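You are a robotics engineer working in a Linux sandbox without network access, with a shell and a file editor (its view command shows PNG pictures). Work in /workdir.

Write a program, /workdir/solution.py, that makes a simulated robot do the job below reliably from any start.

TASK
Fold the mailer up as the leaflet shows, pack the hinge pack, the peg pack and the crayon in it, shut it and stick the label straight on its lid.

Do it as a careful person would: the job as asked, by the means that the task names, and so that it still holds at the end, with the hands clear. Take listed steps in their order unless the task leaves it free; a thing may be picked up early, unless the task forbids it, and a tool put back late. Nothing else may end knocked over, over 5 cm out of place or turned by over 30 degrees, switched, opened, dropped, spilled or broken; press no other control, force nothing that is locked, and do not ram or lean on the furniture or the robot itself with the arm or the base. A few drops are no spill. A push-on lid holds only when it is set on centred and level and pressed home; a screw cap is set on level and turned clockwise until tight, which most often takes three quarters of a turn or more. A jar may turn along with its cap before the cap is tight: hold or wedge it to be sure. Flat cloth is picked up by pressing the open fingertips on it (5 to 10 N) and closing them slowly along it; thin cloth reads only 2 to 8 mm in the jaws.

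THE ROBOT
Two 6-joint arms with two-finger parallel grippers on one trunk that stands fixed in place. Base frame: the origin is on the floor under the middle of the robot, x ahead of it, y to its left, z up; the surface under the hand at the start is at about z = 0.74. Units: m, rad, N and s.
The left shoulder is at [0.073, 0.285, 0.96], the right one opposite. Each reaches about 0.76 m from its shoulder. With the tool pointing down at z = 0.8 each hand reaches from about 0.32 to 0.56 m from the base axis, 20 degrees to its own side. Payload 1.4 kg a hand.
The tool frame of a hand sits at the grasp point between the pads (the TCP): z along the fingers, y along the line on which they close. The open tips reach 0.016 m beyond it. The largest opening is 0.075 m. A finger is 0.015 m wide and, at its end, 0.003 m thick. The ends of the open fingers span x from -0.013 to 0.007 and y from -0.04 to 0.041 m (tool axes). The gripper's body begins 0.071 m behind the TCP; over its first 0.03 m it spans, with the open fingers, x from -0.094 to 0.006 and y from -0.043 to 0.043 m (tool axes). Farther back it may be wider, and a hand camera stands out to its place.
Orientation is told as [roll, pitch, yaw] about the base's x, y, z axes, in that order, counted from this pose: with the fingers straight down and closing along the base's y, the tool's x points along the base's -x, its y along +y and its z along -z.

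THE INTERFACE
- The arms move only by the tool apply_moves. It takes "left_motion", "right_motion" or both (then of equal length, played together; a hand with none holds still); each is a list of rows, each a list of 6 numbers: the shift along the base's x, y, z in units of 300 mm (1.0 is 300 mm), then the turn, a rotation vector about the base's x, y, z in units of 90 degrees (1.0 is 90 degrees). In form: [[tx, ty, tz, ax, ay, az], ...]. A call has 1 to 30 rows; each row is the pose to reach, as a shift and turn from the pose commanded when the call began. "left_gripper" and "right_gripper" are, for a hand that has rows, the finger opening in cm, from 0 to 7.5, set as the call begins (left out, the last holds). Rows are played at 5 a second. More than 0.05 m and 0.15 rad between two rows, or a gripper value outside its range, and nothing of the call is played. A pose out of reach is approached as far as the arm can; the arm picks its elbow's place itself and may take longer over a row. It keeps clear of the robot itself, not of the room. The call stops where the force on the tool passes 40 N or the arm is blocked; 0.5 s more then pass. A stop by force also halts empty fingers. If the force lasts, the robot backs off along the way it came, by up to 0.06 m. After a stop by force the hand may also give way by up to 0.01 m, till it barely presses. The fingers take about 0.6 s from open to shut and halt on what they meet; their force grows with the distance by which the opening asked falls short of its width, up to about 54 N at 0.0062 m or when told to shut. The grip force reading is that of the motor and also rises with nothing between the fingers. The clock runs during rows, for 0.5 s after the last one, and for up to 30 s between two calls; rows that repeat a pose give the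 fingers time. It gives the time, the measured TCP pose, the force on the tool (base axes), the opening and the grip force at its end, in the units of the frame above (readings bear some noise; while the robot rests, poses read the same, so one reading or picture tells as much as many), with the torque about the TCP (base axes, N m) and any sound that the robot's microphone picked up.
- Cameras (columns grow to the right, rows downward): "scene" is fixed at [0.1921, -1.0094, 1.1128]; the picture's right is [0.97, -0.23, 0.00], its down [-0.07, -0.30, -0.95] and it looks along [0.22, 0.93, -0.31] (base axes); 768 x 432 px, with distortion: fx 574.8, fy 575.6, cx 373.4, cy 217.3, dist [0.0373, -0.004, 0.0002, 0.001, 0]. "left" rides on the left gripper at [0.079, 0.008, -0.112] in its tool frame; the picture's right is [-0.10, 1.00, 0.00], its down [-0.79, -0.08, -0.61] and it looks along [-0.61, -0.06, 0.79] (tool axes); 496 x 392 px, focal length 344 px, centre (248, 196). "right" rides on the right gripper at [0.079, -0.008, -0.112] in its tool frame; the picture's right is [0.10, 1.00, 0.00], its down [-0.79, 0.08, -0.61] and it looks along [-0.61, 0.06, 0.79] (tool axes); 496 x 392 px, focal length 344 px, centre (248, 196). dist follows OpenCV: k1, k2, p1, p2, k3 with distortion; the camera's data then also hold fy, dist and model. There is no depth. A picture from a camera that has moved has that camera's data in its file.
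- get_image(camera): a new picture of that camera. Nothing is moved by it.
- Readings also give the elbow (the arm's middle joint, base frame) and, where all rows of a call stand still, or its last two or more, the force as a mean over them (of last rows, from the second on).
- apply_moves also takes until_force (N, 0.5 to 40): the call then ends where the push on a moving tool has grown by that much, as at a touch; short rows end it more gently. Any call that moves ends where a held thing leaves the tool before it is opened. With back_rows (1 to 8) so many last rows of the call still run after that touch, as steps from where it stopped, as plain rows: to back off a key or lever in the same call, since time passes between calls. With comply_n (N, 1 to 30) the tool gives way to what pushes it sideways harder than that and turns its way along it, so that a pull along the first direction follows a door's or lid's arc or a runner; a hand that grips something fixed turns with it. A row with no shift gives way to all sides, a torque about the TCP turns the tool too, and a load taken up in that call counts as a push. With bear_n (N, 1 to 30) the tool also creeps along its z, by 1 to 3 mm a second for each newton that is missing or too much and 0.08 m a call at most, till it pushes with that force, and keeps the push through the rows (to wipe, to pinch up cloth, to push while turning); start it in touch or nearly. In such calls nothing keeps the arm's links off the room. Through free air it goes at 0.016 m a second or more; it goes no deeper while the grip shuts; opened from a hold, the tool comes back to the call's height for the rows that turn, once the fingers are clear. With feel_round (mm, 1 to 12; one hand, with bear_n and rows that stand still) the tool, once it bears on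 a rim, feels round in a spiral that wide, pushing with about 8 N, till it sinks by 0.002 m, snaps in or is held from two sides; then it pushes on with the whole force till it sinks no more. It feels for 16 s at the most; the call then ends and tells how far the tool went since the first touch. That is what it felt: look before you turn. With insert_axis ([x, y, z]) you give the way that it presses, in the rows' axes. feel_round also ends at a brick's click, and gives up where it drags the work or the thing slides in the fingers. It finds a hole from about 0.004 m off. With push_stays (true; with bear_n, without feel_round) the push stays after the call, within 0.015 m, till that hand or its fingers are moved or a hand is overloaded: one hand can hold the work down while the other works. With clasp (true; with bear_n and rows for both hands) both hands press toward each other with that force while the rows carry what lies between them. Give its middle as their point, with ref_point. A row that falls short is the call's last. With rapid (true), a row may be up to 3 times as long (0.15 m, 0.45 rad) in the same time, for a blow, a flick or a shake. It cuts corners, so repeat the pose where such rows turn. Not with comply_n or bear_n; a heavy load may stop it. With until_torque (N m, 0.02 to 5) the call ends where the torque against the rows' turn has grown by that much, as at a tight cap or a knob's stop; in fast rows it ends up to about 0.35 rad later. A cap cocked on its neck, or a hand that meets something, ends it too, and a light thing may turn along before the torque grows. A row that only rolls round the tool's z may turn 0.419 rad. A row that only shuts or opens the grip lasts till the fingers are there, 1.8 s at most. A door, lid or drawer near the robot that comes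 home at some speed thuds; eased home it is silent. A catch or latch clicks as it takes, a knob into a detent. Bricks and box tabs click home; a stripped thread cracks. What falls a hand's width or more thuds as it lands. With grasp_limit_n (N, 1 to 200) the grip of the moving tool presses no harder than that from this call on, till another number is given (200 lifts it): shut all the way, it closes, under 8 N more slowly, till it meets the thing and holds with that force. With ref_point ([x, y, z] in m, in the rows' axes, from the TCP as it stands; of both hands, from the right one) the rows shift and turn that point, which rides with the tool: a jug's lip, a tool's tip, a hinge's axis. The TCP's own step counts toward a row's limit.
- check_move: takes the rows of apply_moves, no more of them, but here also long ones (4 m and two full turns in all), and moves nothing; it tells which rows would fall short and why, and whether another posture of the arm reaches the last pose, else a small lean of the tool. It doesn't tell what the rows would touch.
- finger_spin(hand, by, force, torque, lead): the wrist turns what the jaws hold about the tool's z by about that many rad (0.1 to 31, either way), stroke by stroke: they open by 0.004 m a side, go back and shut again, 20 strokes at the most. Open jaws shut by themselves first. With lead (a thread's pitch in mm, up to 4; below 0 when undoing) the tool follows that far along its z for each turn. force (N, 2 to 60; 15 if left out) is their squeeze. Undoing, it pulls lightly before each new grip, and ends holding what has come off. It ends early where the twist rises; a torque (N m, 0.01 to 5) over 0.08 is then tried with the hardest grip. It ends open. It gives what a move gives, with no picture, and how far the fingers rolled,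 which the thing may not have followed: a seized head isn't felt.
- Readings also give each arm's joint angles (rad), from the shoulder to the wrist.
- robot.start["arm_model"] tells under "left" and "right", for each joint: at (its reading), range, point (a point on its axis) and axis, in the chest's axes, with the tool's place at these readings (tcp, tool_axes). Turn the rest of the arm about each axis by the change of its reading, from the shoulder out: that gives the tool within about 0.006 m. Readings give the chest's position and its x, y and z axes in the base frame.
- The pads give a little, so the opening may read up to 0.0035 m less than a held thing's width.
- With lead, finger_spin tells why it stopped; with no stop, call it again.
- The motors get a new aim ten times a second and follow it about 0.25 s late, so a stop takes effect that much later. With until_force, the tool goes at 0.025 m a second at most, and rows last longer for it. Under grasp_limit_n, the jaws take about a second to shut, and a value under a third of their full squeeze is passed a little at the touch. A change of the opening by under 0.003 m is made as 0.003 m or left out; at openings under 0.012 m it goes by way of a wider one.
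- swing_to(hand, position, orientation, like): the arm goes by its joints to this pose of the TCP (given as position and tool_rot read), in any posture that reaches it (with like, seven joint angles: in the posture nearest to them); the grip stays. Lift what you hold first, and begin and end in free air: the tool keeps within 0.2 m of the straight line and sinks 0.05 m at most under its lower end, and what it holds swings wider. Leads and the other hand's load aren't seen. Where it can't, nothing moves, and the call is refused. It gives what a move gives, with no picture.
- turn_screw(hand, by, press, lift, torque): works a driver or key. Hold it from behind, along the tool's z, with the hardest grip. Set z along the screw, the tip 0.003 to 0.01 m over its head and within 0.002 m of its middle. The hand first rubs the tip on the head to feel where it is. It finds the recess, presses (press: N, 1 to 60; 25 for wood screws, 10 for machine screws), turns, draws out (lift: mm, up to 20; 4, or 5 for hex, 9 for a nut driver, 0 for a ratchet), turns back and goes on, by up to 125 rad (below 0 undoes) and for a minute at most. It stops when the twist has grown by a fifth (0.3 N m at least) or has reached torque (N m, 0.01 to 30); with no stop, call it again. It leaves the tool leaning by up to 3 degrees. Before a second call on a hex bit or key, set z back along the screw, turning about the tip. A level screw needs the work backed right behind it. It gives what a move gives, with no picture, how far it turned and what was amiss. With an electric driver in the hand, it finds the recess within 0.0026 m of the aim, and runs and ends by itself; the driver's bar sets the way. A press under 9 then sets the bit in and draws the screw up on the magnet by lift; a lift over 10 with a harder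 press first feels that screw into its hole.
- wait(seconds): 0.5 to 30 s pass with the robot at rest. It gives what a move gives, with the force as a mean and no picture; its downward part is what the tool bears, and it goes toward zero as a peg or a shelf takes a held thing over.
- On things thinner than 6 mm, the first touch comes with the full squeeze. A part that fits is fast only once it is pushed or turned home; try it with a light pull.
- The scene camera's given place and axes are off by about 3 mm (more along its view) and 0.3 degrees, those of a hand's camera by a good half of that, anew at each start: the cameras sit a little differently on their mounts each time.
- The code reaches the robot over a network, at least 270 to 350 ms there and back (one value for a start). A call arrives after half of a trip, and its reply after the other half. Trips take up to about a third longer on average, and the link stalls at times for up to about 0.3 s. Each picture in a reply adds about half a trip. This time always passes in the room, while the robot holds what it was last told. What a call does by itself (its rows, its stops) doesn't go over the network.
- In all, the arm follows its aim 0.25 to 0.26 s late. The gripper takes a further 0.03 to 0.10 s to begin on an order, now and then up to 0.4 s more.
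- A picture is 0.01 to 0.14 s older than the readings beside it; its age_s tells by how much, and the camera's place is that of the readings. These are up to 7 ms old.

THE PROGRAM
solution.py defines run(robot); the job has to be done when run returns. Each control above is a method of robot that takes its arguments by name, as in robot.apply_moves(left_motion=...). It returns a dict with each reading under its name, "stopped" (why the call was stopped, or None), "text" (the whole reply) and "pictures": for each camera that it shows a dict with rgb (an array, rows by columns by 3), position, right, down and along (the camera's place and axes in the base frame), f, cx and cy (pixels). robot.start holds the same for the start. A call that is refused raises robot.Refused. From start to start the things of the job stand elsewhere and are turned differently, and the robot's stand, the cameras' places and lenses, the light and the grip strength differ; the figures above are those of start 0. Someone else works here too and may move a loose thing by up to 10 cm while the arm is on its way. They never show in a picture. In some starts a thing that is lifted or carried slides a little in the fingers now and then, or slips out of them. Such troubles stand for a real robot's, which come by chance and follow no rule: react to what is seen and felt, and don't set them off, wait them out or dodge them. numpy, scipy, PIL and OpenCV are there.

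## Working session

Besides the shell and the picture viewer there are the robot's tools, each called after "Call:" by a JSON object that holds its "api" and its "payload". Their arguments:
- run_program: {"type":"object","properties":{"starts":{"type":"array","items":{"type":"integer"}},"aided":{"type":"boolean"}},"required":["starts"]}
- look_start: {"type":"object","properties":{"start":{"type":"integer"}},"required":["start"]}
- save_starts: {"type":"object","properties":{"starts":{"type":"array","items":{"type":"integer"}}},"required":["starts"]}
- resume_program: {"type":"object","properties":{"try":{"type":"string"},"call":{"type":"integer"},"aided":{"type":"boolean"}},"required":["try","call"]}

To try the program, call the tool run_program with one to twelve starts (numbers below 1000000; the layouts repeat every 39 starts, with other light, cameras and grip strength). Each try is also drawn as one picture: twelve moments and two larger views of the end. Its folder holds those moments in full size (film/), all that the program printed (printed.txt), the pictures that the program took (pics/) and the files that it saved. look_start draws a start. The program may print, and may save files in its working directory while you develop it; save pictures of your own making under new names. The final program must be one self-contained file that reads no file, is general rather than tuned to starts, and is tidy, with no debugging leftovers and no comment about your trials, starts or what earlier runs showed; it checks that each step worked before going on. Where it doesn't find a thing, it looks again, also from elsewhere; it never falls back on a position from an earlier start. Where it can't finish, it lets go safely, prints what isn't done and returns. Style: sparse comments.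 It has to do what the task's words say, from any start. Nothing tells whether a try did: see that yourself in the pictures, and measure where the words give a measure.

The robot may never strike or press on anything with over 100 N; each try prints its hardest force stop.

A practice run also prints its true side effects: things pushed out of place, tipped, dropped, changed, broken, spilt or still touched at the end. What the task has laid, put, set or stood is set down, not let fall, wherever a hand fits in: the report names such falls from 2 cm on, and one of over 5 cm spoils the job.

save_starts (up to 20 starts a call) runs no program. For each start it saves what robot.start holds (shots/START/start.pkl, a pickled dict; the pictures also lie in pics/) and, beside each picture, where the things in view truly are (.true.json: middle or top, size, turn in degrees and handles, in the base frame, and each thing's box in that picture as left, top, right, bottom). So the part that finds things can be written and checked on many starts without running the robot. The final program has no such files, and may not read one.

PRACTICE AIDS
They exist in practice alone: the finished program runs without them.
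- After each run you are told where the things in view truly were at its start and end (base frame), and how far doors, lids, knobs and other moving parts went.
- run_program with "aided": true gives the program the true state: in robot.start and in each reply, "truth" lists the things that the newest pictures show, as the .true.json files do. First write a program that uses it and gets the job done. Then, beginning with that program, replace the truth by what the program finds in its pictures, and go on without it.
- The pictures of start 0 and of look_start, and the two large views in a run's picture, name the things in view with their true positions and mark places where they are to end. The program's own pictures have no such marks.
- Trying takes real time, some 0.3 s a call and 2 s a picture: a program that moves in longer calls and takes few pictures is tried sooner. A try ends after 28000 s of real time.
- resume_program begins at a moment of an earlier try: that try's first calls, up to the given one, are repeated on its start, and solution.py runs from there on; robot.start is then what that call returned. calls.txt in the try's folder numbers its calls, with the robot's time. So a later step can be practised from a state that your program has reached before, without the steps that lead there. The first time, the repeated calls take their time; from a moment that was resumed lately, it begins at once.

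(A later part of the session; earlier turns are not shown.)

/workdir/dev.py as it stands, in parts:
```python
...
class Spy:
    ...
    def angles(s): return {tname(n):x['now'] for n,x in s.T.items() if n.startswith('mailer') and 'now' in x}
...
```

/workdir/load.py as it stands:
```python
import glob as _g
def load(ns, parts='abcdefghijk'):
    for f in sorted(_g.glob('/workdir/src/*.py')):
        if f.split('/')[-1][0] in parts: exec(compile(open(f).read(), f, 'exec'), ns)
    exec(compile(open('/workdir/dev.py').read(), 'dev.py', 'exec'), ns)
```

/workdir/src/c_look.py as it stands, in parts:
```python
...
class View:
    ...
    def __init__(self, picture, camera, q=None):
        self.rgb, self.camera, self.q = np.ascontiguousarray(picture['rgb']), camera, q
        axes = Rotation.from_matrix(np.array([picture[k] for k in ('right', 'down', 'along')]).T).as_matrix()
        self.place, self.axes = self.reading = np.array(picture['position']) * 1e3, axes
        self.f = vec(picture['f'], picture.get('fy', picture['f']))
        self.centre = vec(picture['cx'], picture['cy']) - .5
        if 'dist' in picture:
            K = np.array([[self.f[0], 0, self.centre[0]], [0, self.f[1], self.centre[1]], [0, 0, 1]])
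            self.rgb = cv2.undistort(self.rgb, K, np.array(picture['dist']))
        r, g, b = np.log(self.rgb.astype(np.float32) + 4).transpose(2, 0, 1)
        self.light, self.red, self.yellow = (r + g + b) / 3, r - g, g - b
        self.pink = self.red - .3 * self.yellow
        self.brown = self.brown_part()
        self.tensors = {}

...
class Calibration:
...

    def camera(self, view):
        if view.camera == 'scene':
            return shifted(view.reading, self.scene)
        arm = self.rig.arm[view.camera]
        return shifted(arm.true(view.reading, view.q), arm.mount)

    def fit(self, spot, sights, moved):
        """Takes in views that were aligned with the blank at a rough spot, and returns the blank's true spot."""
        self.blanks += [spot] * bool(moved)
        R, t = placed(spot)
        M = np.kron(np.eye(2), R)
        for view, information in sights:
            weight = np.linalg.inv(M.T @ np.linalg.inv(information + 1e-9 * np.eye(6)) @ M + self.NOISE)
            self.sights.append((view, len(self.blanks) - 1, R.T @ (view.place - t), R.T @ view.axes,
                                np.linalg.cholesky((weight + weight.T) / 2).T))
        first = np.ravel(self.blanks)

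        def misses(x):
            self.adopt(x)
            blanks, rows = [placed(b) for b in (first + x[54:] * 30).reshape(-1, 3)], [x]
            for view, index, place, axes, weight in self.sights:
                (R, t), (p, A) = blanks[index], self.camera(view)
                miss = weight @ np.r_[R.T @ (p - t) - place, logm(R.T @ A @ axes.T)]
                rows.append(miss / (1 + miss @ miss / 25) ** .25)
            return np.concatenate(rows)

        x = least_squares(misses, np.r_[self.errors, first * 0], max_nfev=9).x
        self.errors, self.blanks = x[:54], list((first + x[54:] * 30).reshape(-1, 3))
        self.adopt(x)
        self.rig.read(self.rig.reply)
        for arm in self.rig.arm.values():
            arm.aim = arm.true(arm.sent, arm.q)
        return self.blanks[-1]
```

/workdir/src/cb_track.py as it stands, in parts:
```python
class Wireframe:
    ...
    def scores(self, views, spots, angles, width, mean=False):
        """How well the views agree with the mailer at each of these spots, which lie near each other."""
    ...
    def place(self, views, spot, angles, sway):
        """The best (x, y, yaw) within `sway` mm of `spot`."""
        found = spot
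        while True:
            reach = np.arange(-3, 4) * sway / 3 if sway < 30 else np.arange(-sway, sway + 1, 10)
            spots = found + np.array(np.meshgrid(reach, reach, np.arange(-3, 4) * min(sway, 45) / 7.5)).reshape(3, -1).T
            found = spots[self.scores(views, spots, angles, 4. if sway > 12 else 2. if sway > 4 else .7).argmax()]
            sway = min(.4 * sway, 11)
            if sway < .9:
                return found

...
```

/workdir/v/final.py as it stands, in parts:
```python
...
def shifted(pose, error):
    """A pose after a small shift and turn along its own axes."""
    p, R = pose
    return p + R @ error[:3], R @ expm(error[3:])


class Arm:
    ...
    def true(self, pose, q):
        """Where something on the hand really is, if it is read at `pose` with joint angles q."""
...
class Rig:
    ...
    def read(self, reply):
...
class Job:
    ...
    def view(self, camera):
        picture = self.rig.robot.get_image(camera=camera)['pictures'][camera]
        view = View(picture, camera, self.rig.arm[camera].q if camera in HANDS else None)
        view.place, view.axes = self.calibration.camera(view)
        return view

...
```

```bash
cd /workdir; free -m; cat /sys/fs/cgroup/memory.max /sys/fs/cgroup/memory.peak /sys/fs/cgroup/memory.events 2>/dev/null; df -h /workdir /tmp | cat; du -sh runs; ls -d runs/063*; for d in runs/063*; do echo $d; tail -n 3 $d/printed.txt 2>/dev/null; tail -n 1 $d/log.txt | cut -c1-100; done; ps aux --sort=-rss | head -5 | cut -c1-150
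```

```text
               total        used        free      shared  buff/cache   available
Mem:            3984         318        3714          13         150        3666
Swap:              0           0           0
Filesystem      Size  Used Avail Use% Mounted on
/dev/vda        252G  4.6G   77G   6% /
/dev/vda        252G  4.6G   77G   6% /
2.4G	runs
runs/063_start1
runs/063_start10
runs/063_start13
runs/063_start14
runs/063_start15
runs/063_start17
runs/063_start19
runs/063_start2
runs/063_start20
runs/063_start21
runs/063_start3
runs/063_start5
runs/063_start1
26 img scene M302,-48,-85 
runs/063_start10
   sights slrlrlrlrlrlrlrlrs of 18
runs/063_start13
26 img scene M290,-29,-107 
runs/063_start14
== survey at call 26, real 716s
runs/063_start15
26 img scene M321,-134,-56 
runs/063_start17
26 img scene M446,4,-105 
runs/063_start19
26 img scene M455,130,-68 
runs/063_start2
26 img scene M389,-30,-104 
runs/063_start20
   sights sllrlrlrlrlrlrlrs of 18
runs/063_start21
26 img scene M427,-21,-28 
runs/063_start3
26 img scene M410,-7,-70 
runs/063_start5
26 img scene M423,102,120 
USER       PID %CPU %MEM    VSZ   RSS TTY      STAT START   TIME COMMAND
root         1  0.3  0.3  67684 14304 ?        S<Ll 07:39   2:14 /process_api --firecracker-init --addr 0.0.0.0:2024 --max-ws-buffer-size 32768 --bloc
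agent     8081  0.0  0.1   7112  4240 ?        R    19:12   0:00 ps aux --sort=-rss
agent     8083  0.0  0.0   7696  3452 ?        S    19:12   0:00 cut -c1-150
```

```bash
cd /workdir && python - <<'EOF'
p='/workdir/src/cb_track.py'; s=open(p).read()
s=s.replace('''            found = spots[self.scores(views, spots, angles, 4. if sway > 12 else 2. if sway > 4 else .7).argmax()]
''','''            width, strips = 4. if sway > 12 else 2. if sway > 4 else .7, np.array_split(spots, len(spots) // 350 + 1)
            found = spots[np.concatenate([self.scores(views, strip, angles, width) for strip in strips]).argmax()]
''')
open(p,'w').write(s)
p='/workdir/src/c_look.py'; s=open(p).read()
s=s.replace("self.rgb, self.camera, self.q = np.ascontiguousarray(picture['rgb']), camera, q","self.rgb, self.camera = np.ascontiguousarray(picture['rgb']), camera")
s=s.replace("        self.place, self.axes = self.reading = np.array(picture['position']) * 1e3, axes\n","        self.place, self.axes = np.array(picture['position']) * 1e3, axes\n        self.reading = camera, (self.place, self.axes), q\n")
s=s.replace('''    def camera(self, view):
        if view.camera == 'scene':
            return shifted(view.reading, self.scene)
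        arm = self.rig.arm[view.camera]
        return shifted(arm.true(view.reading, view.q), arm.mount)
''','''    def camera(self, name, pose, q):
        """Where a camera really is, if it is read at this pose and these joint angles."""
        if name == 'scene':
            return shifted(pose, self.scene)
        return shifted(self.rig.arm[name].true(pose, q), self.rig.arm[name].mount)
''')
s=s.replace("self.sights.append((view, len(self.blanks) - 1,","self.sights.append((view.reading, len(self.blanks) - 1,")
s=s.replace("for view, index, place, axes, weight in self.sights:\n                (R, t), (p, A) = blanks[index], self.camera(view)","for reading, index, place, axes, weight in self.sights:\n                (R, t), (p, A) = blanks[index], self.camera(*reading)")
open(p,'w').write(s)
EOF
sed -i 's/calibration.camera(view)/calibration.camera(*view.reading)/' src/*.py; sed -i 's/calibration.camera(V)/calibration.camera(*V.reading)/' /tmp/*.py vis.py; grep -n "\.q\b" src/c*.py src/d*.py | head; python /tmp/mem.py; rm -rf runs/063_start*/p0*.pkl.tmp
```

```text
src/c_look.py:240:            arm.aim = arm.true(arm.sent, arm.q)
src/d_job.py:88:        view = View(picture, camera, self.rig.arm[camera].q if camera in HANDS else None)
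loaded 115 MB now 115 cpu 1.0
views 216 MB now 217 cpu 1.1
job 221 MB now 221 cpu 1.3
   sights sllrlrlrlrlrlrlrs of 18
blank 282 MB now 233 cpu 47.5
survey 282 MB now 235 cpu 49.6
[ 358.8   59.7 -127.2] [ 358.8   59.7 -127.2]
route 282 MB now 242 cpu 51.2
place12 289 MB now 289 cpu 51.9
place110 308 MB now 308 cpu 54.5
```

Call:
{"api": "run_program", "payload": {"starts": [1,2,3,5,10,13,14,15,17], "aided": true}}

```text
start 1: the program ran to its end; ended at 163 s after 72 calls; force stops 0; side effects: none; picture: runs/064_start1/film.png
truly, at the start (base frame, m): mailer middle [0.302, -0.048, 0.741], turned -85.0 degrees; hinge pack middle [0.36, 0.246, 0.75], turned 29.0 degrees; mailer inside top [0.306, -0.047, 0.743], turned -85.0 degrees; peg pack middle [0.462, 0.235, 0.749], turned -110.0 degrees; crayon middle [0.302, -0.363, 0.749], turned 85.0 degrees; label middle [0.405, -0.357, 0.815], turned -74.0 degrees; mailer right inner wall middle [0.319, -0.239, 0.741], turned to 0.0 degrees (shut 90.0, open 0.0); mailer right wall top middle [0.316, -0.207, 0.741], turned to 0.0 degrees (shut 90.0, open 0.0); mailer right outer wall middle [0.314, -0.175, 0.741], turned to -0.0 degrees (shut 90.0, open 0.0); mailer right front ear middle [0.231, -0.173, 0.741], turned to -0.0 degrees (shut 90.0, open 0.0); mailer right back ear middle [0.394, -0.158, 0.741], turned to 0.0 degrees (shut 90.0, open 0.0); label feeder middle [0.442, -0.346, 0.777], turned -74.0 degrees; mailer left outer wall middle [0.29, 0.079, 0.741], turned to -0.0 degrees (shut 90.0, open 0.0); mailer left front ear middle [0.21, 0.063, 0.741], turned to -0.0 degrees (shut 90.0, open 0.0); mailer left wall top middle [0.287, 0.111, 0.741], turned to 0.0 degrees (shut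 90.0, open 0.0); mailer left inner wall middle [0.285, 0.143, 0.741], turned to 0.0 degrees (shut 90.0, open 0.0)
truly, at the end (base frame, m): mailer middle [0.302, -0.048, 0.741], turned -85.0 degrees; hinge pack middle [0.453, 0.357, 0.75], turned 8.0 degrees; mailer inside top [0.306, -0.047, 0.743], turned -85.0 degrees; peg pack middle [0.462, 0.235, 0.749], turned -110.0 degrees; crayon middle [0.302, -0.363, 0.749], turned 85.0 degrees; label middle [0.405, -0.357, 0.815], turned -74.0 degrees; mailer right inner wall middle [0.319, -0.239, 0.741], turned to 0.0 degrees (shut 90.0, open 0.0); label feeder middle [0.442, -0.346, 0.777], turned -74.0 degrees; mailer right wall top middle [0.316, -0.207, 0.741], turned to 0.0 degrees (shut 90.0, open 0.0); mailer right outer wall middle [0.314, -0.175, 0.741], turned to -0.0 degrees (shut 90.0, open 0.0); mailer right front ear middle [0.231, -0.173, 0.741], turned to -0.0 degrees (shut 90.0, open 0.0); mailer left inner wall middle [0.285, 0.143, 0.741], turned to 0.0 degrees (shut 90.0, open 0.0); mailer right back ear middle [0.394, -0.158, 0.741], turned to 0.0 degrees (shut 90.0, open 0.0); mailer left wall top middle [0.287, 0.111, 0.741], turned to 0.0 degrees (shut 90.0, open 0.0); mailer left outer wall middle [0.29, 0.079, 0.741], turned to -0.0 degrees (shut 90.0, open 0.0); mailer right lid wing middle [0.476, -0.141, 0.741], turned to 0.0 degrees (shut 90.0, open 0.0)
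truly, parts that move: mailer right inner wall turns from 90 (shut) to 0 (open) degrees: 0 at the start, 0 to 0 on the way, 0 at the end; mailer right wall top turns from 90 (shut) to 0 (open) degrees: 0 at the start, 0 to 0 on the way, 0 at the end; mailer right outer wall turns from 90 (shut) to 0 (open) degrees: -0 at the start, -0 to -0 on the way, -0 at the end; mailer right front ear turns from 90 (shut) to 0 (open) degrees: -0 at the start, -0 to -0 on the way, -0 at the end; mailer right back ear turns from 90 (shut) to 0 (open) degrees: 0 at the start, 0 to 0 on the way, 0 at the end; mailer left outer wall turns from 90 (shut) to 0 (open) degrees: -0 at the start, -0 to -0 on the way, -0 at the end; mailer left front ear turns from 90 (shut) to 0 (open) degrees: -0 at the start, -0 to -0 on the way, -0 at the end; mailer left wall top turns from 90 (shut) to 0 (open) degrees: 0 at the start, 0 to 0 on the way, 0 at the end
TROUBLE the peg pack could not be taken up

start 2: the program ran to its end; ended at 943 s after 367 calls; force stops 0; side effects: none; picture: runs/064_start2/film.png
truly, at the start (base frame, m): mailer middle [0.389, -0.03, 0.741], turned -104.0 degrees; hinge pack middle [0.38, 0.305, 0.75], turned 112.0 degrees; mailer inside top [0.393, -0.031, 0.743], turned -104.0 degrees; peg pack middle [0.476, 0.317, 0.749], turned -131.0 degrees; crayon middle [0.445, -0.416, 0.749], turned -100.0 degrees; label middle [0.551, -0.255, 0.815], turned -122.0 degrees; mailer left front ear middle [0.338, 0.105, 0.741], turned to -0.0 degrees (shut 90.0, open 0.0); mailer left outer wall middle [0.419, 0.094, 0.741], turned to -0.0 degrees (shut 90.0, open 0.0); mailer left wall top middle [0.427, 0.126, 0.741], turned to 0.0 degrees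 (shut 90.0, open 0.0); mailer front wall middle [0.309, -0.01, 0.741], turned to 0.0 degrees (shut 90.0, open 0.0); mailer left inner wall middle [0.435, 0.156, 0.741], turned to 0.0 degrees (shut 90.0, open 0.0); mailer right front ear middle [0.281, -0.125, 0.741], turned to -0.0 degrees (shut 90.0, open 0.0); mailer right outer wall middle [0.359, -0.153, 0.741], turned to -0.0 degrees (shut 90.0, open 0.0); mailer right wall top middle [0.351, -0.185, 0.741], turned to 0.0 degrees (shut 90.0, open 0.0); mailer right inner wall middle [0.343, -0.216, 0.741], turned to 0.0 degrees (shut 90.0, open 0.0); mailer left back ear middle [0.496, 0.066, 0.741], turned to 0.0 degrees (shut 90.0, open 0.0)
truly, at the end (base frame, m): label middle [0.395, -0.01, 0.799], turned -86.0 degrees; mailer left wall top middle [0.387, 0.086, 0.799], turned to 92.7 degrees (shut 90.0, open 0.0); mailer right wall top middle [0.398, -0.104, 0.8], turned to 84.2 degrees (shut 90.0, open 0.0); mailer left outer wall middle [0.387, 0.089, 0.771], turned to 89.5 degrees (shut 90.0, open 0.0); mailer left inner wall middle [0.388, 0.082, 0.771], turned to 86.6 degrees (shut 90.0, open 0.0); mailer left lid wing middle [0.389, 0.073, 0.777], turned to 103.3 degrees (shut 90.0, open 0.0); mailer right outer wall middle [0.398, -0.107, 0.771], turned to 89.5 degrees (shut 90.0, open 0.0); mailer right inner wall middle [0.398, -0.1, 0.772], turned to 95.0 degrees (shut 90.0, open 0.0); mailer right lid wing middle [0.398, -0.091, 0.776], turned to 102.8 degrees (shut 90.0, open 0.0); mailer lid middle [0.393, -0.009, 0.797], turned to 91.5 degrees (shut 90.0, open 0.0); mailer front wall middle [0.339, -0.012, 0.77], turned to 89.4 degrees (shut 90.0, open 0.0); mailer tuck flap middle [0.342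, -0.012, 0.769], turned to 88.1 degrees (shut 90.0, open 0.0); mailer back wall middle [0.446, -0.006, 0.771], turned to 91.0 degrees (shut 90.0, open 0.0); label feeder middle [0.583, -0.275, 0.777], turned -122.0 degrees
truly, parts that move: mailer left front ear turns from 90 (shut) to 0 (open) degrees: -0 at the start, -22.2 to 151.2 on the way, 89.5 at the end; mailer left outer wall turns from 90 (shut) to 0 (open) degrees: -0 at the start, -0.7 to 90.4 on the way, 89.5 at the end; mailer left wall top turns from 90 (shut) to 0 (open) degrees: 0 at the start, -1.9 to 98.4 on the way, 92.7 at the end; mailer front wall turns from 90 (shut) to 0 (open) degrees: 0 at the start, 0 to 144.3 on the way, 89.4 at the end; mailer left inner wall turns from 90 (shut) to 0 (open) degrees: 0 at the start, -2 to 108.9 on the way, 86.6 at the end; mailer right front ear turns from 90 (shut) to 0 (open) degrees: -0 at the start, -22.2 to 151.1 on the way, 89.5 at the end; mailer right outer wall turns from 90 (shut) to 0 (open) degrees: -0 at the start, -1.2 to 90.4 on the way, 89.5 at the end; mailer right wall top turns from 90 (shut) to 0 (open) degrees: 0 at the start, -1.6 to 97.8 on the way, 84.2 at the end
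The label lies 3 mm from the middle of the lid, turned by 4 degrees.

start 3: the program ran to its end; ended at 843 s after 314 calls; force stops 0; side effects: none; picture: runs/064_start3/film.png
truly, at the start (base frame, m): mailer middle [0.41, -0.007, 0.741], turned -70.0 degrees; hinge pack middle [0.427, 0.22, 0.75], turned -173.0 degrees; mailer inside top [0.414, -0.006, 0.743], turned -70.0 degrees; peg pack middle [0.514, 0.297, 0.749], turned -160.0 degrees; crayon middle [0.425, -0.43, 0.749], turned -123.0 degrees; label middle [0.515, -0.369, 0.815], turned -96.0 degrees; mailer left front ear middle [0.292, 0.076, 0.741], turned to -0.0 degrees (shut 90.0, open 0.0); mailer left outer wall middle [0.366, 0.112, 0.741], turned to -0.0 degrees (shut 90.0, open 0.0); mailer left wall top middle [0.355, 0.143, 0.741], turned to 0.0 degrees (shut 90.0, open 0.0); mailer left inner wall middle [0.344, 0.173, 0.741], turned to 0.0 degrees (shut 90.0, open 0.0); mailer right front ear middle [0.374, -0.147, 0.741], turned to -0.0 degrees (shut 90.0, open 0.0); mailer left back ear middle [0.446, 0.132, 0.741], turned to 0.0 degrees (shut 90.0, open 0.0); mailer front wall middle [0.332, -0.036, 0.741], turned to 0.0 degrees (shut 90.0, open 0.0); mailer right outer wall middle [0.454, -0.127, 0.741], turned to -0.0 degrees (shut 90.0, open 0.0); mailer back wall middle [0.488, 0.021, 0.741], turned to -0.0 degrees (shut 90.0, open 0.0); mailer right wall top middle [0.465, -0.157, 0.741], turned to 0.0 degrees (shut 90.0, open 0.0)
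truly, at the end (base frame, m): mailer middle [0.4, 0.003, 0.741], turned -90.0 degrees; hinge pack middle [0.401, 0.048, 0.753], turned 180.0 degrees; mailer inside top [0.404, 0.003, 0.743], turned -90.0 degrees; peg pack middle [0.401, -0.007, 0.752], turned 179.0 degrees; crayon middle [0.434, -0.362, 0.749], turned -125.0 degrees; label middle [0.515, -0.369, 0.815], turned -96.0 degrees; label feeder middle [0.553, -0.373, 0.777], turned -96.0 degrees; mailer left lid wing middle [0.455, 0.111, 0.853], turned to 0.2 degrees (shut 90.0, open 0.0); mailer left wall top middle [0.4, 0.098, 0.8], turned to 87.3 degrees (shut 90.0, open 0.0); mailer left outer wall middle [0.4, 0.101, 0.771], turned to 89.5 degrees (shut 90.0, open 0.0); mailer left inner wall middle [0.4, 0.094, 0.771], turned to 92.0 degrees (shut 90.0, open 0.0); mailer right lid wing middle [0.456, -0.105, 0.853], turned to 0.3 degrees (shut 90.0, open 0.0); mailer right wall top middle [0.4, -0.092, 0.8], turned to 86.8 degrees (shut 90.0, open 0.0); mailer right outer wall middle [0.4, -0.096, 0.771], turned to 89.5 degrees (shut 90.0, open 0.0); mailer right back ear middle [0.43, -0.092, 0.769], turned to 89.5 degrees (shut 90.0, open 0.0); mailer right inner wall middle [0.4, -0.089, 0.771], turned to 92.5 degrees (shut 90.0, open 0.0)
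truly, parts that move: mailer left front ear turns from 90 (shut) to 0 (open) degrees: -0 at the start, -27.9 to 152 on the way, 89.5 at the end; mailer left outer wall turns from 90 (shut) to 0 (open) degrees: -0 at the start, -0.8 to 90.4 on the way, 89.5 at the end; mailer left wall top turns from 90 (shut) to 0 (open) degrees: 0 at the start, -2 to 97.8 on the way, 87.3 at the end; mailer left inner wall turns from 90 (shut) to 0 (open) degrees: 0 at the start, -2 to 108 on the way, 92 at the end; mailer right front ear turns from 90 (shut) to 0 (open) degrees: -0 at the start, -27.9 to 151.8 on the way, 89.5 at the end; mailer left back ear turns from 90 (shut) to 0 (open) degrees: 0 at the start, 0 to 160.9 on the way, 89.5 at the end; mailer front wall turns from 90 (shut) to 0 (open) degrees: 0 at the start, 0 to 146.6 on the way, 89.3 at the end; mailer right outer wall turns from 90 (shut) to 0 (open) degrees: -0 at the start, -1.1 to 90.5 on the way, 89.5 at the end
TROUBLE the crayon could not be put aside

start 5: the program ran to its end; ended at 1059 s after 386 calls; force stops 0; side effects: sp label feed is still touched; sp box lid is still touched; sp box right dust is still touched; picture: runs/064_start5/film.png
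truly, at the start (base frame, m): mailer middle [0.423, 0.102, 0.741], turned 120.0 degrees; hinge pack middle [0.304, 0.351, 0.75], turned 9.0 degrees; mailer inside top [0.419, 0.1, 0.743], turned 120.0 degrees; peg pack middle [0.472, 0.333, 0.749], turned 91.0 degrees; crayon middle [0.268, -0.304, 0.749], turned -29.0 degrees; label middle [0.434, -0.289, 0.815], turned -82.0 degrees; mailer left lid wing middle [0.335, -0.075, 0.741], turned to 0.0 degrees (shut 90.0, open 0.0); mailer left back ear middle [0.412, -0.042, 0.741], turned to 0.0 degrees (shut 90.0, open 0.0); mailer lid middle [0.281, 0.019, 0.741], turned to -0.0 degrees (shut 90.0, open 0.0); mailer tuck flap middle [0.214, -0.02, 0.741], turned to -0.0 degrees (shut 90.0, open 0.0); mailer back wall middle [0.351, 0.06, 0.741], turned to -0.0 degrees (shut 90.0, open 0.0); mailer right back ear middle [0.293, 0.163, 0.741], turned to 0.0 degrees (shut 90.0, open 0.0); mailer right outer wall middle [0.359, 0.212, 0.741], turned to -0.0 degrees (shut 90.0, open 0.0); mailer right lid wing middle [0.226, 0.112, 0.741], turned to 0.0 degrees (shut 90.0, open 0.0); mailer right wall top middle [0.342, 0.24, 0.741], turned to 0.0 degrees (shut 90.0, open 0.0); mailer left outer wall middle [0.487, -0.008, 0.741], turned to -0.0 degrees (shut 90.0, open 0.0)
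truly, at the end (base frame, m): mailer middle [0.422, 0.0, 0.741], turned -93.0 degrees; hinge pack middle [0.418, 0.042, 0.753], turned -2.0 degrees; mailer inside top [0.426, 0.0, 0.743], turned -93.0 degrees; peg pack middle [0.42, -0.012, 0.752], turned 177.0 degrees; crayon middle [0.414, -0.053, 0.752], turned -2.0 degrees; label middle [0.434, -0.289, 0.815], turned -82.0 degrees; mailer right lid wing middle [0.466, -0.068, 0.852], turned to 172.0 degrees (shut 90.0, open 0.0); mailer left lid wing middle [0.469, 0.105, 0.852], turned to 20.7 degrees (shut 90.0, open 0.0); mailer right wall top middle [0.418, -0.095, 0.8], turned to 82.8 degrees (shut 90.0, open 0.0); mailer lid middle [0.472, -0.002, 0.852], turned to 2.5 degrees (shut 90.0, open 0.0); mailer left wall top middle [0.426, 0.095, 0.8], turned to 89.9 degrees (shut 90.0, open 0.0); mailer right back ear middle [0.448, -0.096, 0.769], turned to 89.5 degrees (shut 90.0, open 0.0); mailer right inner wall middle [0.418, -0.091, 0.772], turned to 96.4 degrees (shut 90.0, open 0.0); mailer right outer wall middle [0.418, -0.098, 0.771], turned to 89.6 degrees (shut 90.0, open 0.0); mailer tuck flap middle [0.467, -0.002, 0.929], turned to 0.0 degrees (shut 90.0, open 0.0); mailer left outer wall middle [0.427, 0.099, 0.771], turned to 89.5 degrees (shut 90.0, open 0.0)
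truly, parts that move: mailer left lid wing turns from 90 (shut) to 0 (open) degrees: 0 at the start, -0.1 to 38 on the way, 20.7 at the end; mailer left back ear turns from 90 (shut) to 0 (open) degrees: 0 at the start, 0 to 161.5 on the way, 89.5 at the end; mailer lid turns from 90 (shut) to 0 (open) degrees: -0 at the start, -0.6 to 3 on the way, 2.5 at the end; mailer tuck flap turns from 90 (shut) to 0 (open) degrees: -0 at the start, -0 to -0 on the way, 0 at the end; mailer back wall turns from 90 (shut) to 0 (open) degrees: -0 at the start, -0 to 89.4 on the way, 89.4 at the end; mailer right back ear turns from 90 (shut) to 0 (open) degrees: 0 at the start, 0 to 164.3 on the way, 89.5 at the end; mailer right outer wall turns from 90 (shut) to 0 (open) degrees: -0 at the start, -1.2 to 90.4 on the way, 89.6 at the end; mailer right lid wing turns from 90 (shut) to 0 (open) degrees: 0 at the start, 0 to 172 on the way, 172 at the end
TROUBLE a wing of the lid would not fold

start 10: the program ran to its end; ended at 980 s after 344 calls; force stops 0; side effects: sp box left front ear is still touched; sp box left back ear is still touched; picture: runs/064_start10/film.png
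truly, at the start (base frame, m): mailer middle [0.446, -0.082, 0.741], turned -23.0 degrees; hinge pack middle [0.289, 0.205, 0.75], turned -88.0 degrees; mailer inside top [0.448, -0.078, 0.743], turned -23.0 degrees; peg pack middle [0.416, 0.28, 0.749], turned 14.0 degrees; crayon middle [0.379, -0.279, 0.749], turned -77.0 degrees; label middle [0.53, -0.419, 0.815], turned -113.0 degrees; mailer left back ear middle [0.368, 0.039, 0.741], turned to 0.0 degrees (shut 90.0, open 0.0); mailer left lid wing middle [0.41, 0.112, 0.741], turned to 0.0 degrees (shut 90.0, open 0.0); mailer left inner wall middle [0.269, -0.008, 0.741], turned to 0.0 degrees (shut 90.0, open 0.0); mailer left wall top middle [0.299, -0.02, 0.741], turned to 0.0 degrees (shut 90.0, open 0.0); mailer left outer wall middle [0.329, -0.033, 0.741], turned to -0.0 degrees (shut 90.0, open 0.0); mailer back wall middle [0.478, -0.005, 0.741], turned to -0.0 degrees (shut 90.0, open 0.0); mailer lid middle [0.51, 0.07, 0.741], turned to -0.0 degrees (shut 90.0, open 0.0); mailer left front ear middle [0.305, -0.112, 0.741], turned to -0.0 degrees (shut 90.0, open 0.0); mailer tuck flap middle [0.539, 0.142, 0.741], turned to -0.0 degrees (shut 90.0, open 0.0); mailer front wall middle [0.415, -0.158, 0.741], turned to 0.0 degrees (shut 90.0, open 0.0)
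truly, at the end (base frame, m): mailer middle [0.367, -0.01, 0.741], turned -88.0 degrees; hinge pack middle [0.439, 0.381, 0.75], turned 12.0 degrees; mailer inside top [0.371, -0.01, 0.743], turned -88.0 degrees; peg pack middle [0.49, 0.291, 0.749], turned -1.0 degrees; crayon middle [0.422, -0.364, 0.749], turned 60.0 degrees; label middle [0.53, -0.419, 0.815], turned -113.0 degrees; mailer left back ear middle [0.415, 0.086, 0.778], turned to 90.8 degrees (shut 90.0, open 0.0); mailer left outer wall middle [0.363, 0.118, 0.742], turned to 0.4 degrees (shut 90.0, open 0.0); mailer left front ear middle [0.331, 0.086, 0.772], turned to 85.0 degrees (shut 90.0, open 0.0); mailer left wall top middle [0.362, 0.15, 0.742], turned to 0.2 degrees (shut 90.0, open 0.0); mailer left inner wall middle [0.361, 0.182, 0.742], turned to 0.0 degrees (shut 90.0, open 0.0); mailer back wall middle [0.438, -0.008, 0.765], turned to 54.7 degrees (shut 90.0, open 0.0); mailer left lid wing middle [0.483, 0.102, 0.832], turned to 0.3 degrees (shut 90.0, open 0.0); mailer front wall middle [0.31, -0.012, 0.77], turned to 83.8 degrees (shut 90.0, open 0.0); mailer lid middle [0.486, -0.006, 0.831], turned to -0.8 degrees (shut 90.0, open 0.0); mailer right back ear middle [0.421, -0.105, 0.778], turned to 85.4 degrees (shut 90.0, open 0.0)
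truly, parts that move: mailer left back ear turns from 90 (shut) to 0 (open) degrees: 0 at the start, 0 to 157.4 on the way, 90.8 at the end; mailer left lid wing turns from 90 (shut) to 0 (open) degrees: 0 at the start, 0 to 0.3 on the way, 0.3 at the end; mailer left inner wall turns from 90 (shut) to 0 (open) degrees: 0 at the start, 0 to 0.1 on the way, 0 at the end; mailer left wall top turns from 90 (shut) to 0 (open) degrees: 0 at the start, 0 to 0.3 on the way, 0.2 at the end; mailer left outer wall turns from 90 (shut) to 0 (open) degrees: -0 at the start, -0.1 to 0.8 on the way, 0.4 at the end; mailer back wall turns from 90 (shut) to 0 (open) degrees: -0 at the start, -0 to 86.3 on the way, 54.7 at the end; mailer lid turns from 90 (shut) to 0 (open) degrees: -0 at the start, -1.1 to 0.1 on the way, -0.8 at the end; mailer left front ear turns from 90 (shut) to 0 (open) degrees: -0 at the start, -20.4 to 150.9 on the way, 85 at the end
TROUBLE a side wall would not lock

start 13: the program ran to its end; ended at 971 s after 371 calls; force stops 0; side effects: sp label feed is still touched; sp box lid is still touched; sp box right dust is still touched; picture: runs/064_start13/film.png
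truly, at the start (base frame, m): mailer middle [0.29, -0.029, 0.741], turned -107.0 degrees; hinge pack middle [0.473, 0.267, 0.75], turned 28.0 degrees; mailer inside top [0.294, -0.03, 0.743], turned -107.0 degrees; peg pack middle [0.474, 0.375, 0.749], turned -106.0 degrees; crayon middle [0.338, -0.295, 0.749], turned 123.0 degrees; label middle [0.436, -0.292, 0.815], turned -66.0 degrees; mailer left wall top middle [0.337, 0.124, 0.741], turned to 0.0 degrees (shut 90.0, open 0.0); mailer left outer wall middle [0.327, 0.093, 0.741], turned to -0.0 degrees (shut 90.0, open 0.0); mailer right back ear middle [0.333, -0.167, 0.741], turned to 0.0 degrees (shut 90.0, open 0.0); mailer left inner wall middle [0.346, 0.154, 0.741], turned to 0.0 degrees (shut 90.0, open 0.0); mailer right lid wing middle [0.416, -0.181, 0.741], turned to 0.0 degrees (shut 90.0, open 0.0); mailer left front ear middle [0.247, 0.108, 0.741], turned to -0.0 degrees (shut 90.0, open 0.0); mailer left back ear middle [0.403, 0.06, 0.741], turned to 0.0 degrees (shut 90.0, open 0.0); label feeder middle [0.471, -0.277, 0.777], turned -66.0 degrees; mailer right outer wall middle [0.252, -0.151, 0.741], turned to -0.0 degrees (shut 90.0, open 0.0); mailer right wall top middle [0.243, -0.182, 0.741], turned to 0.0 degrees (shut 90.0, open 0.0)
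truly, at the end (base frame, m): mailer middle [0.415, 0.005, 0.741], turned -91.0 degrees; hinge pack middle [0.415, 0.049, 0.753], turned -3.0 degrees; mailer inside top [0.419, 0.005, 0.743], turned -91.0 degrees; peg pack middle [0.41, -0.003, 0.752], turned 178.0 degrees; crayon middle [0.412, -0.047, 0.752], turned -2.0 degrees; label middle [0.381, -0.239, 0.782], turned -149.0 degrees; mailer right lid wing middle [0.461, -0.062, 0.852], turned to 172.0 degrees (shut 90.0, open 0.0); mailer left lid wing middle [0.462, 0.111, 0.852], turned to 18.4 degrees (shut 90.0, open 0.0); mailer right wall top middle [0.413, -0.09, 0.8], turned to 87.8 degrees (shut 90.0, open 0.0); mailer lid middle [0.466, 0.004, 0.852], turned to 2.0 degrees (shut 90.0, open 0.0); mailer left wall top middle [0.418, 0.1, 0.8], turned to 88.4 degrees (shut 90.0, open 0.0); mailer right inner wall middle [0.413, -0.086, 0.771], turned to 91.5 degrees (shut 90.0, open 0.0); mailer right outer wall middle [0.413, -0.093, 0.771], turned to 89.5 degrees (shut 90.0, open 0.0); mailer tuck flap middle [0.462, 0.004, 0.93], turned to -0.0 degrees (shut 90.0, open 0.0); mailer left back ear middle [0.448, 0.1, 0.769], turned to 89.5 degrees (shut 90.0, open 0.0); mailer left outer wall middle [0.418, 0.104, 0.771], turned to 89.5 degrees (shut 90.0, open 0.0)
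truly, parts that move: mailer left wall top turns from 90 (shut) to 0 (open) degrees: 0 at the start, -0.6 to 98.2 on the way, 88.4 at the end; mailer left outer wall turns from 90 (shut) to 0 (open) degrees: -0 at the start, -0.4 to 90.4 on the way, 89.5 at the end; mailer right back ear turns from 90 (shut) to 0 (open) degrees: 0 at the start, 0 to 162.7 on the way, 89.5 at the end; mailer left inner wall turns from 90 (shut) to 0 (open) degrees: 0 at the start, -0.6 to 108.7 on the way, 90.9 at the end; mailer right lid wing turns from 90 (shut) to 0 (open) degrees: 0 at the start, 0 to 172 on the way, 172 at the end; mailer left front ear turns from 90 (shut) to 0 (open) degrees: -0 at the start, -17.2 to 151.6 on the way, 89.5 at the end; mailer left back ear turns from 90 (shut) to 0 (open) degrees: 0 at the start, 0 to 161 on the way, 89.5 at the end; mailer right outer wall turns from 90 (shut) to 0 (open) degrees: -0 at the start, -0.6 to 90.4 on the way, 89.5 at the end
TROUBLE a wing of the lid would not fold

start 14: the program ran to its end; ended at 950 s after 365 calls; force stops 1, the hardest at 40 N; side effects: sp label feed is still touched; sp label is still touched; sp box lid is still touched; sp box right dust is still touched; picture: runs/064_start14/film.png
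truly, at the start (base frame, m): mailer middle [0.353, 0.061, 0.741], turned -127.0 degrees; hinge pack middle [0.307, 0.307, 0.75], turned 53.0 degrees; mailer inside top [0.356, 0.058, 0.743], turned -127.0 degrees; peg pack middle [0.443, 0.38, 0.749], turned 101.0 degrees; crayon middle [0.327, -0.282, 0.749], turned 52.0 degrees; label middle [0.419, -0.262, 0.815], turned -86.0 degrees; mailer left front ear middle [0.359, 0.205, 0.741], turned to -0.0 degrees (shut 90.0, open 0.0); mailer left outer wall middle [0.429, 0.163, 0.741], turned to -0.0 degrees (shut 90.0, open 0.0); mailer front wall middle [0.287, 0.11, 0.741], turned to 0.0 degrees (shut 90.0, open 0.0); mailer left wall top middle [0.449, 0.189, 0.741], turned to 0.0 degrees (shut 90.0, open 0.0); mailer left inner wall middle [0.468, 0.214, 0.741], turned to 0.0 degrees (shut 90.0, open 0.0); mailer right inner wall middle [0.239, -0.093, 0.741], turned to 0.0 degrees (shut 90.0, open 0.0); mailer right wall top middle [0.258, -0.067, 0.741], turned to 0.0 degrees (shut 90.0, open 0.0); mailer left back ear middle [0.489, 0.107, 0.741], turned to 0.0 degrees (shut 90.0, open 0.0); mailer right outer wall middle [0.277, -0.041, 0.741], turned to -0.0 degrees (shut 90.0, open 0.0); mailer right back ear middle [0.348, -0.083, 0.741], turned to 0.0 degrees (shut 90.0, open 0.0)
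truly, at the end (base frame, m): mailer middle [0.407, 0.015, 0.741], turned -91.0 degrees; hinge pack middle [0.403, 0.06, 0.753], turned -2.0 degrees; mailer inside top [0.411, 0.015, 0.743], turned -91.0 degrees; peg pack middle [0.404, 0.008, 0.752], turned 178.0 degrees; crayon middle [0.403, -0.038, 0.752], turned -2.0 degrees; label middle [0.421, -0.253, 0.815], turned -90.0 degrees; mailer right lid wing middle [0.453, -0.052, 0.852], turned to 172.0 degrees (shut 90.0, open 0.0); mailer left lid wing middle [0.451, 0.121, 0.852], turned to 19.1 degrees (shut 90.0, open 0.0); mailer right wall top middle [0.405, -0.08, 0.8], turned to 88.4 degrees (shut 90.0, open 0.0); mailer lid middle [0.457, 0.014, 0.852], turned to 2.4 degrees (shut 90.0, open 0.0); mailer left wall top middle [0.408, 0.11, 0.8], turned to 87.4 degrees (shut 90.0, open 0.0); mailer right back ear middle [0.435, -0.081, 0.769], turned to 89.5 degrees (shut 90.0, open 0.0); mailer right inner wall middle [0.405, -0.076, 0.771], turned to 90.9 degrees (shut 90.0, open 0.0); mailer right outer wall middle [0.405, -0.084, 0.771], turned to 89.5 degrees (shut 90.0, open 0.0); mailer tuck flap middle [0.453, 0.014, 0.93], turned to -0.7 degrees (shut 90.0, open 0.0); mailer left outer wall middle [0.408, 0.113, 0.771], turned to 89.5 degrees (shut 90.0, open 0.0)
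truly, parts that move: mailer left front ear turns from 90 (shut) to 0 (open) degrees: -0 at the start, -24.1 to 151 on the way, 89.5 at the end; mailer left outer wall turns from 90 (shut) to 0 (open) degrees: -0 at the start, -0.4 to 90.4 on the way, 89.5 at the end; mailer front wall turns from 90 (shut) to 0 (open) degrees: 0 at the start, 0 to 145 on the way, 89.4 at the end; mailer left wall top turns from 90 (shut) to 0 (open) degrees: 0 at the start, -0.6 to 98.1 on the way, 87.4 at the end; mailer left inner wall turns from 90 (shut) to 0 (open) degrees: 0 at the start, -0.6 to 108.4 on the way, 91.9 at the end; mailer right inner wall turns from 90 (shut) to 0 (open) degrees: 0 at the start, -2.3 to 109.2 on the way, 90.9 at the end; mailer right wall top turns from 90 (shut) to 0 (open) degrees: 0 at the start, -2.5 to 91.7 on the way, 88.4 at the end; mailer left back ear turns from 90 (shut) to 0 (open) degrees: 0 at the start, 0 to 161.3 on the way, 89.5 at the end
TROUBLE a wing of the lid would not fold

start 15: the program ran to its end; ended at 1039 s after 410 calls; force stops 0; side effects: none; picture: runs/064_start15/film.png
truly, at the start (base frame, m): mailer middle [0.321, -0.134, 0.741], turned -56.0 degrees; hinge pack middle [0.264, 0.242, 0.75], turned -115.0 degrees; mailer inside top [0.324, -0.132, 0.743], turned -56.0 degrees; peg pack middle [0.325, 0.14, 0.749], turned 20.0 degrees; crayon middle [0.21, -0.445, 0.749], turned -103.0 degrees; label middle [0.338, -0.409, 0.815], turned -111.0 degrees; mailer right front ear middle [0.319, -0.278, 0.741], turned to -0.0 degrees (shut 90.0, open 0.0); mailer left back ear middle [0.323, 0.01, 0.741], turned to 0.0 degrees (shut 90.0, open 0.0); mailer left wall top middle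 [0.232, -0.001, 0.741], turned to 0.0 degrees (shut 90.0, open 0.0); mailer left inner wall middle [0.215, 0.025, 0.741], turned to 0.0 degrees (shut 90.0, open 0.0); mailer left outer wall middle [0.25, -0.028, 0.741], turned to -0.0 degrees (shut 90.0, open 0.0); mailer front wall middle [0.252, -0.18, 0.741], turned to 0.0 degrees (shut 90.0, open 0.0); mailer right outer wall middle [0.391, -0.24, 0.741], turned to -0.0 degrees (shut 90.0, open 0.0); mailer right wall top middle [0.409, -0.267, 0.741], turned to 0.0 degrees (shut 90.0, open 0.0); mailer left lid wing middle [0.398, 0.047, 0.741], turned to 0.0 degrees (shut 90.0, open 0.0); mailer right inner wall middle [0.427, -0.294, 0.741], turned to 0.0 degrees (shut 90.0, open 0.0)
truly, at the end (base frame, m): mailer middle [0.395, -0.011, 0.741], turned -95.0 degrees; hinge pack middle [0.395, 0.034, 0.753], turned -6.0 degrees; peg pack middle [0.391, -0.019, 0.752], turned -5.0 degrees; crayon middle [0.38, -0.063, 0.752], turned -7.0 degrees; mailer right wall top middle [0.387, -0.106, 0.8], turned to 82.6 degrees (shut 90.0, open 0.0); mailer right lid wing middle [0.385, -0.093, 0.795], turned to 103.1 degrees (shut 90.0, open 0.0); mailer left wall top middle [0.403, 0.084, 0.8], turned to 86.6 degrees (shut 90.0, open 0.0); mailer right outer wall middle [0.386, -0.109, 0.771], turned to 89.6 degrees (shut 90.0, open 0.0); mailer right inner wall middle [0.387, -0.102, 0.772], turned to 97.0 degrees (shut 90.0, open 0.0); mailer left lid wing middle [0.399, 0.071, 0.795], turned to 103.2 degrees (shut 90.0, open 0.0); mailer left outer wall middle [0.403, 0.087, 0.771], turned to 89.5 degrees (shut 90.0, open 0.0); mailer lid middle [0.399, -0.011, 0.815], turned to 73.4 degrees (shut 90.0, open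 0.0); mailer tuck flap middle [0.346, -0.007, 0.804], turned to 100.9 degrees (shut 90.0, open 0.0); mailer front wall middle [0.341, -0.006, 0.77], turned to 89.5 degrees (shut 90.0, open 0.0); label feeder middle [0.373, -0.423, 0.777], turned -111.0 degrees; leaflet middle [0.716, -0.156, 0.873], turned -102.0 degrees
truly, parts that move: mailer right front ear turns from 90 (shut) to 0 (open) degrees: -0 at the start, -18.2 to 152.1 on the way, 89.5 at the end; mailer left back ear turns from 90 (shut) to 0 (open) degrees: 0 at the start, 0 to 157.6 on the way, 89.5 at the end; mailer left wall top turns from 90 (shut) to 0 (open) degrees: 0 at the start, -0.7 to 97.9 on the way, 86.6 at the end; mailer left inner wall turns from 90 (shut) to 0 (open) degrees: 0 at the start, -0.6 to 107.7 on the way, 92.7 at the end; mailer left outer wall turns from 90 (shut) to 0 (open) degrees: -0 at the start, -0.5 to 90.4 on the way, 89.5 at the end; mailer front wall turns from 90 (shut) to 0 (open) degrees: 0 at the start, 0 to 142.9 on the way, 89.5 at the end; mailer right outer wall turns from 90 (shut) to 0 (open) degrees: -0 at the start, -0.9 to 90.5 on the way, 89.6 at the end; mailer right wall top turns from 90 (shut) to 0 (open) degrees: 0 at the start, -0.8 to 97.3 on the way, 82.6 at the end
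TROUBLE the lid would not stay shut

start 17: the program ran to its end; ended at 1162 s after 455 calls; force stops 0; side effects: none; picture: runs/064_start17/film.png
truly, at the start (base frame, m): mailer middle [0.446, 0.004, 0.741], turned -105.0 degrees; hinge pack middle [0.426, 0.274, 0.75], turned -18.0 degrees; mailer inside top [0.45, 0.003, 0.743], turned -105.0 degrees; peg pack middle [0.4, 0.37, 0.749], turned 104.0 degrees; crayon middle [0.347, -0.35, 0.749], turned 40.0 degrees; label middle [0.458, -0.352, 0.815], turned -121.0 degrees; mailer right inner wall middle [0.398, -0.182, 0.741], turned to 0.0 degrees (shut 90.0, open 0.0); mailer right wall top middle [0.406, -0.151, 0.741], turned to 0.0 degrees (shut 90.0, open 0.0); mailer right outer wall middle [0.414, -0.12, 0.741], turned to -0.0 degrees (shut 90.0, open 0.0); mailer right front ear middle [0.337, -0.091, 0.741], turned to -0.0 degrees (shut 90.0, open 0.0); mailer right back ear middle [0.495, -0.132, 0.741], turned to 0.0 degrees (shut 90.0, open 0.0); mailer left front ear middle [0.397, 0.139, 0.741], turned to -0.0 degrees (shut 90.0, open 0.0); mailer front wall middle [0.366, 0.025, 0.741], turned to 0.0 degrees (shut 90.0, open 0.0); label feeder middle [0.49, -0.372, 0.777], turned -121.0 degrees; mailer right lid wing middle [0.579, -0.143, 0.741], turned to 0.0 degrees (shut 90.0, open 0.0); mailer back wall middle [0.527, -0.018, 0.741], turned to -0.0 degrees (shut 90.0, open 0.0)
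truly, at the end (base frame, m): label middle [0.407, -0.01, 0.799], turned -88.0 degrees; mailer left wall top middle [0.404, 0.083, 0.799], turned to 93.6 degrees (shut 90.0, open 0.0); mailer right wall top middle [0.409, -0.107, 0.8], turned to 81.4 degrees (shut 90.0, open 0.0); mailer left outer wall middle [0.403, 0.086, 0.771], turned to 89.5 degrees (shut 90.0, open 0.0); mailer left inner wall middle [0.404, 0.079, 0.771], turned to 85.7 degrees (shut 90.0, open 0.0); mailer left lid wing middle [0.405, 0.07, 0.777], turned to 103.2 degrees (shut 90.0, open 0.0); mailer right outer wall middle [0.409, -0.11, 0.771], turned to 89.6 degrees (shut 90.0, open 0.0); mailer right inner wall middle [0.409, -0.103, 0.772], turned to 97.8 degrees (shut 90.0, open 0.0); mailer right lid wing middle [0.41, -0.094, 0.776], turned to 102.8 degrees (shut 90.0, open 0.0); mailer lid middle [0.407, -0.012, 0.797], turned to 91.5 degrees (shut 90.0, open 0.0); mailer front wall middle [0.352, -0.014, 0.77], turned to 89.4 degrees (shut 90.0, open 0.0); mailer tuck flap middle [0.355, -0.014, 0.769], turned to 88.1 degrees (shut 90.0, open 0.0); label feeder middle [0.49, -0.372, 0.777], turned -121.0 degrees; mailer back wall middle [0.46, -0.01, 0.771], turned to 91.0 degrees (shut 90.0, open 0.0)
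truly, parts that move: mailer right inner wall turns from 90 (shut) to 0 (open) degrees: 0 at the start, -1.6 to 111.9 on the way, 97.8 at the end; mailer right wall top turns from 90 (shut) to 0 (open) degrees: 0 at the start, -1.7 to 95.3 on the way, 81.4 at the end; mailer right outer wall turns from 90 (shut) to 0 (open) degrees: -0 at the start, -1.4 to 90.4 on the way, 89.6 at the end; mailer right front ear turns from 90 (shut) to 0 (open) degrees: -0 at the start, -17.8 to 151.5 on the way, 89.5 at the end; mailer right back ear turns from 90 (shut) to 0 (open) degrees: 0 at the start, 0 to 164.1 on the way, 89.5 at the end; mailer left front ear turns from 90 (shut) to 0 (open) degrees: -0 at the start, -17.8 to 151.8 on the way, 89.5 at the end; mailer front wall turns from 90 (shut) to 0 (open) degrees: 0 at the start, 0 to 142.7 on the way, 89.4 at the end; mailer right lid wing turns from 90 (shut) to 0 (open) degrees: 0 at the start, 0 to 172 on the way, 102.8 at the end
The label lies 1 mm from the middle of the lid, turned by 3 degrees.
```

```bash
cd /workdir; ./sm 064 900
```

```text
## 064_start1: strokes 0 stops 0 reach 0
[survey 26];TROUBLE the peg pack could not be taken up;

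## 064_start10: strokes 3 stops 0 reach 1
[survey 26];[A 97];beL 6/5 ;beL 84/83 ;beR 86/86 ;[B 164];F 86/86 ;feL -8/-8 ;feL 84/84 ;feR -10/-8 ;feR 84/84 ;[front 217];B 86/86 ;[raised 240]; clicks 0;oR 0/0 ; clicks 0;oR -2/0 ; clicks 0;oR 0/0 ; clicks 0;oR 1/0 ;TROUBLE a side wall would not lock;

## 064_start13: strokes 4 stops 2 reach 0
[survey 26];[A 78];beL 84/86 ;beR 85/87 ;B 34/35 ;[B 166];F 85/85 ;feL -6/-5 ;feL 84/84 ;feR -4/-5 ;feR 84/84 ;[front 218];B 82/82 ;B 86/87 ;[raised 233]; clicks 2; clicks 2;[box 302]; CHECK hinge(-43,1,13) y89 t0 peg p(9,-2,12) y-90 t0 crayo(53,2,12) y-90 t0 label(238,-23,43) y-59 t70;[packed 347];TROUBLE a wing of the lid would not fold;

## 064_start14: strokes 3 stops 3 reach 0
[survey 26];[A 68];beL 83/86 ;beR 90/90 ;B 41/42 ;[B 155];F 86/86 ;feL -12/-11 ;feL 86/84 ;feR -10/-11 ;feR 84/84 ;[front 209];B 83/84 ;B 86/87 ;[raised 224]; clicks 2; clicks 2;[box 296]; CHECK hinge(-44,1,13) y-90 t0 peg p(8,3,12) y89 t0 crayo(54,4,12) y-90 t0 label(260,25,75) y-1 t0;[packed 341];TROUBLE a wing of the lid would not fold;

## 064_start15: strokes 3 stops 3 reach 6
[survey 26];[A 91];beL 85/84 ;beR 88/88 ;B 32/31 ;[B 157];F 86/85 ;feL -8/-7 ;feL 84/84 ;feR -10/-7 ;feR 84/85 ;[front 210];B 83/84 ;B 86/88 ;[raised 225]; clicks 2; clicks 2;[box 294]; CHECK hinge(-43,2,13) y-90 t0 peg p(10,2,12) y-90 t0 crayo(51,1,12) y-90 t0 label(404,-54,75) y-20 t0;[packed 370];L 72/73 ;TROUBLE the lid would not stay shut;

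## 064_start17: strokes 2 stops 4 reach 0
[survey 26];[A 68];beL 83/86 ;beR -1/0 ;beR -1/0 ;beR -1/0 ;beR 88/87 ;[B 174];F 85/85 ;feL -6/-6 ;feL 83/85 ;feR -8/-6 ;feR 84/84 ;[front 232];B 86/87 ;[raised 255]; clicks 2; clicks 2;[box 328]; CHECK hinge(-42,0,13) y89 t0 peg p(13,2,12) y89 t0 crayo(55,4,12) y-90 t0 label(352,58,75) y-31 t0;[packed 388];L 92/92 ;[shut 423];[done 455]; CHECK hinge(-43,-6,13) y-90 t0 peg p(13,-5,12) y89 t0 crayo(55,-3,12) y-90 t0 label(-2,0,59) y1 t3;

## 064_start2: strokes 1 stops 2 reach 0
[survey 26];[A 59];beL 89/88 ;beR 90/89 ;[B 101];F 86/86 ;feL -9/-9 ;feL 84/84 ;feR -10/-9 ;feR 84/84 ;[front 152];B 87/88 ;[raised 175]; clicks 2; clicks 2;[box 240]; CHECK hinge(-43,1,13) y-90 t0 peg p(8,-0,12) y-90 t0 crayo(57,3,12) y-90 t0 label(255,162,75) y-32 t0;[packed 300];L 92/92 ;[shut 335];[done 367]; CHECK hinge(-43,-3,13) y89 t0 peg p(9,-6,12) y89 t0 crayo(57,-5,12) y89 t0 label(1,1,59) y0 t3;

## 064_start3: strokes 2 stops 2 reach 0
[survey 26];[A 68];beL -1/0 ;beL 87/86 ;beR 90/91 ;[B 131];F 87/87 ;feL -13/-13 ;feL 84/85 ;feR -13/-13 ;feR 84/84 ;[front 183];B 87/87 ;[raised 206]; clicks 2; clicks 2;[box 275];TROUBLE the crayon could not be put aside;

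## 064_start5: strokes 5 stops 2 reach 0
[survey 26];[A 87];beL 86/86 ;beR 86/88 ;B 32/32 ;[B 163];F 80/85 ;F 86/87 ;feL -12/-11 ;feL 84/84 ;feR -11/-11 ;feR 84/84 ;[front 225];B 84/83 ;B 86/86 ;[raised 240]; clicks 2; clicks 2;[box 308]; CHECK hinge(-41,1,13) y-90 t0 peg p(13,5,12) y-90 t0 crayo(54,3,12) y-89 t0 label(284,33,75) y9 t0;[packed 362];TROUBLE a wing of the lid would not fold;
```

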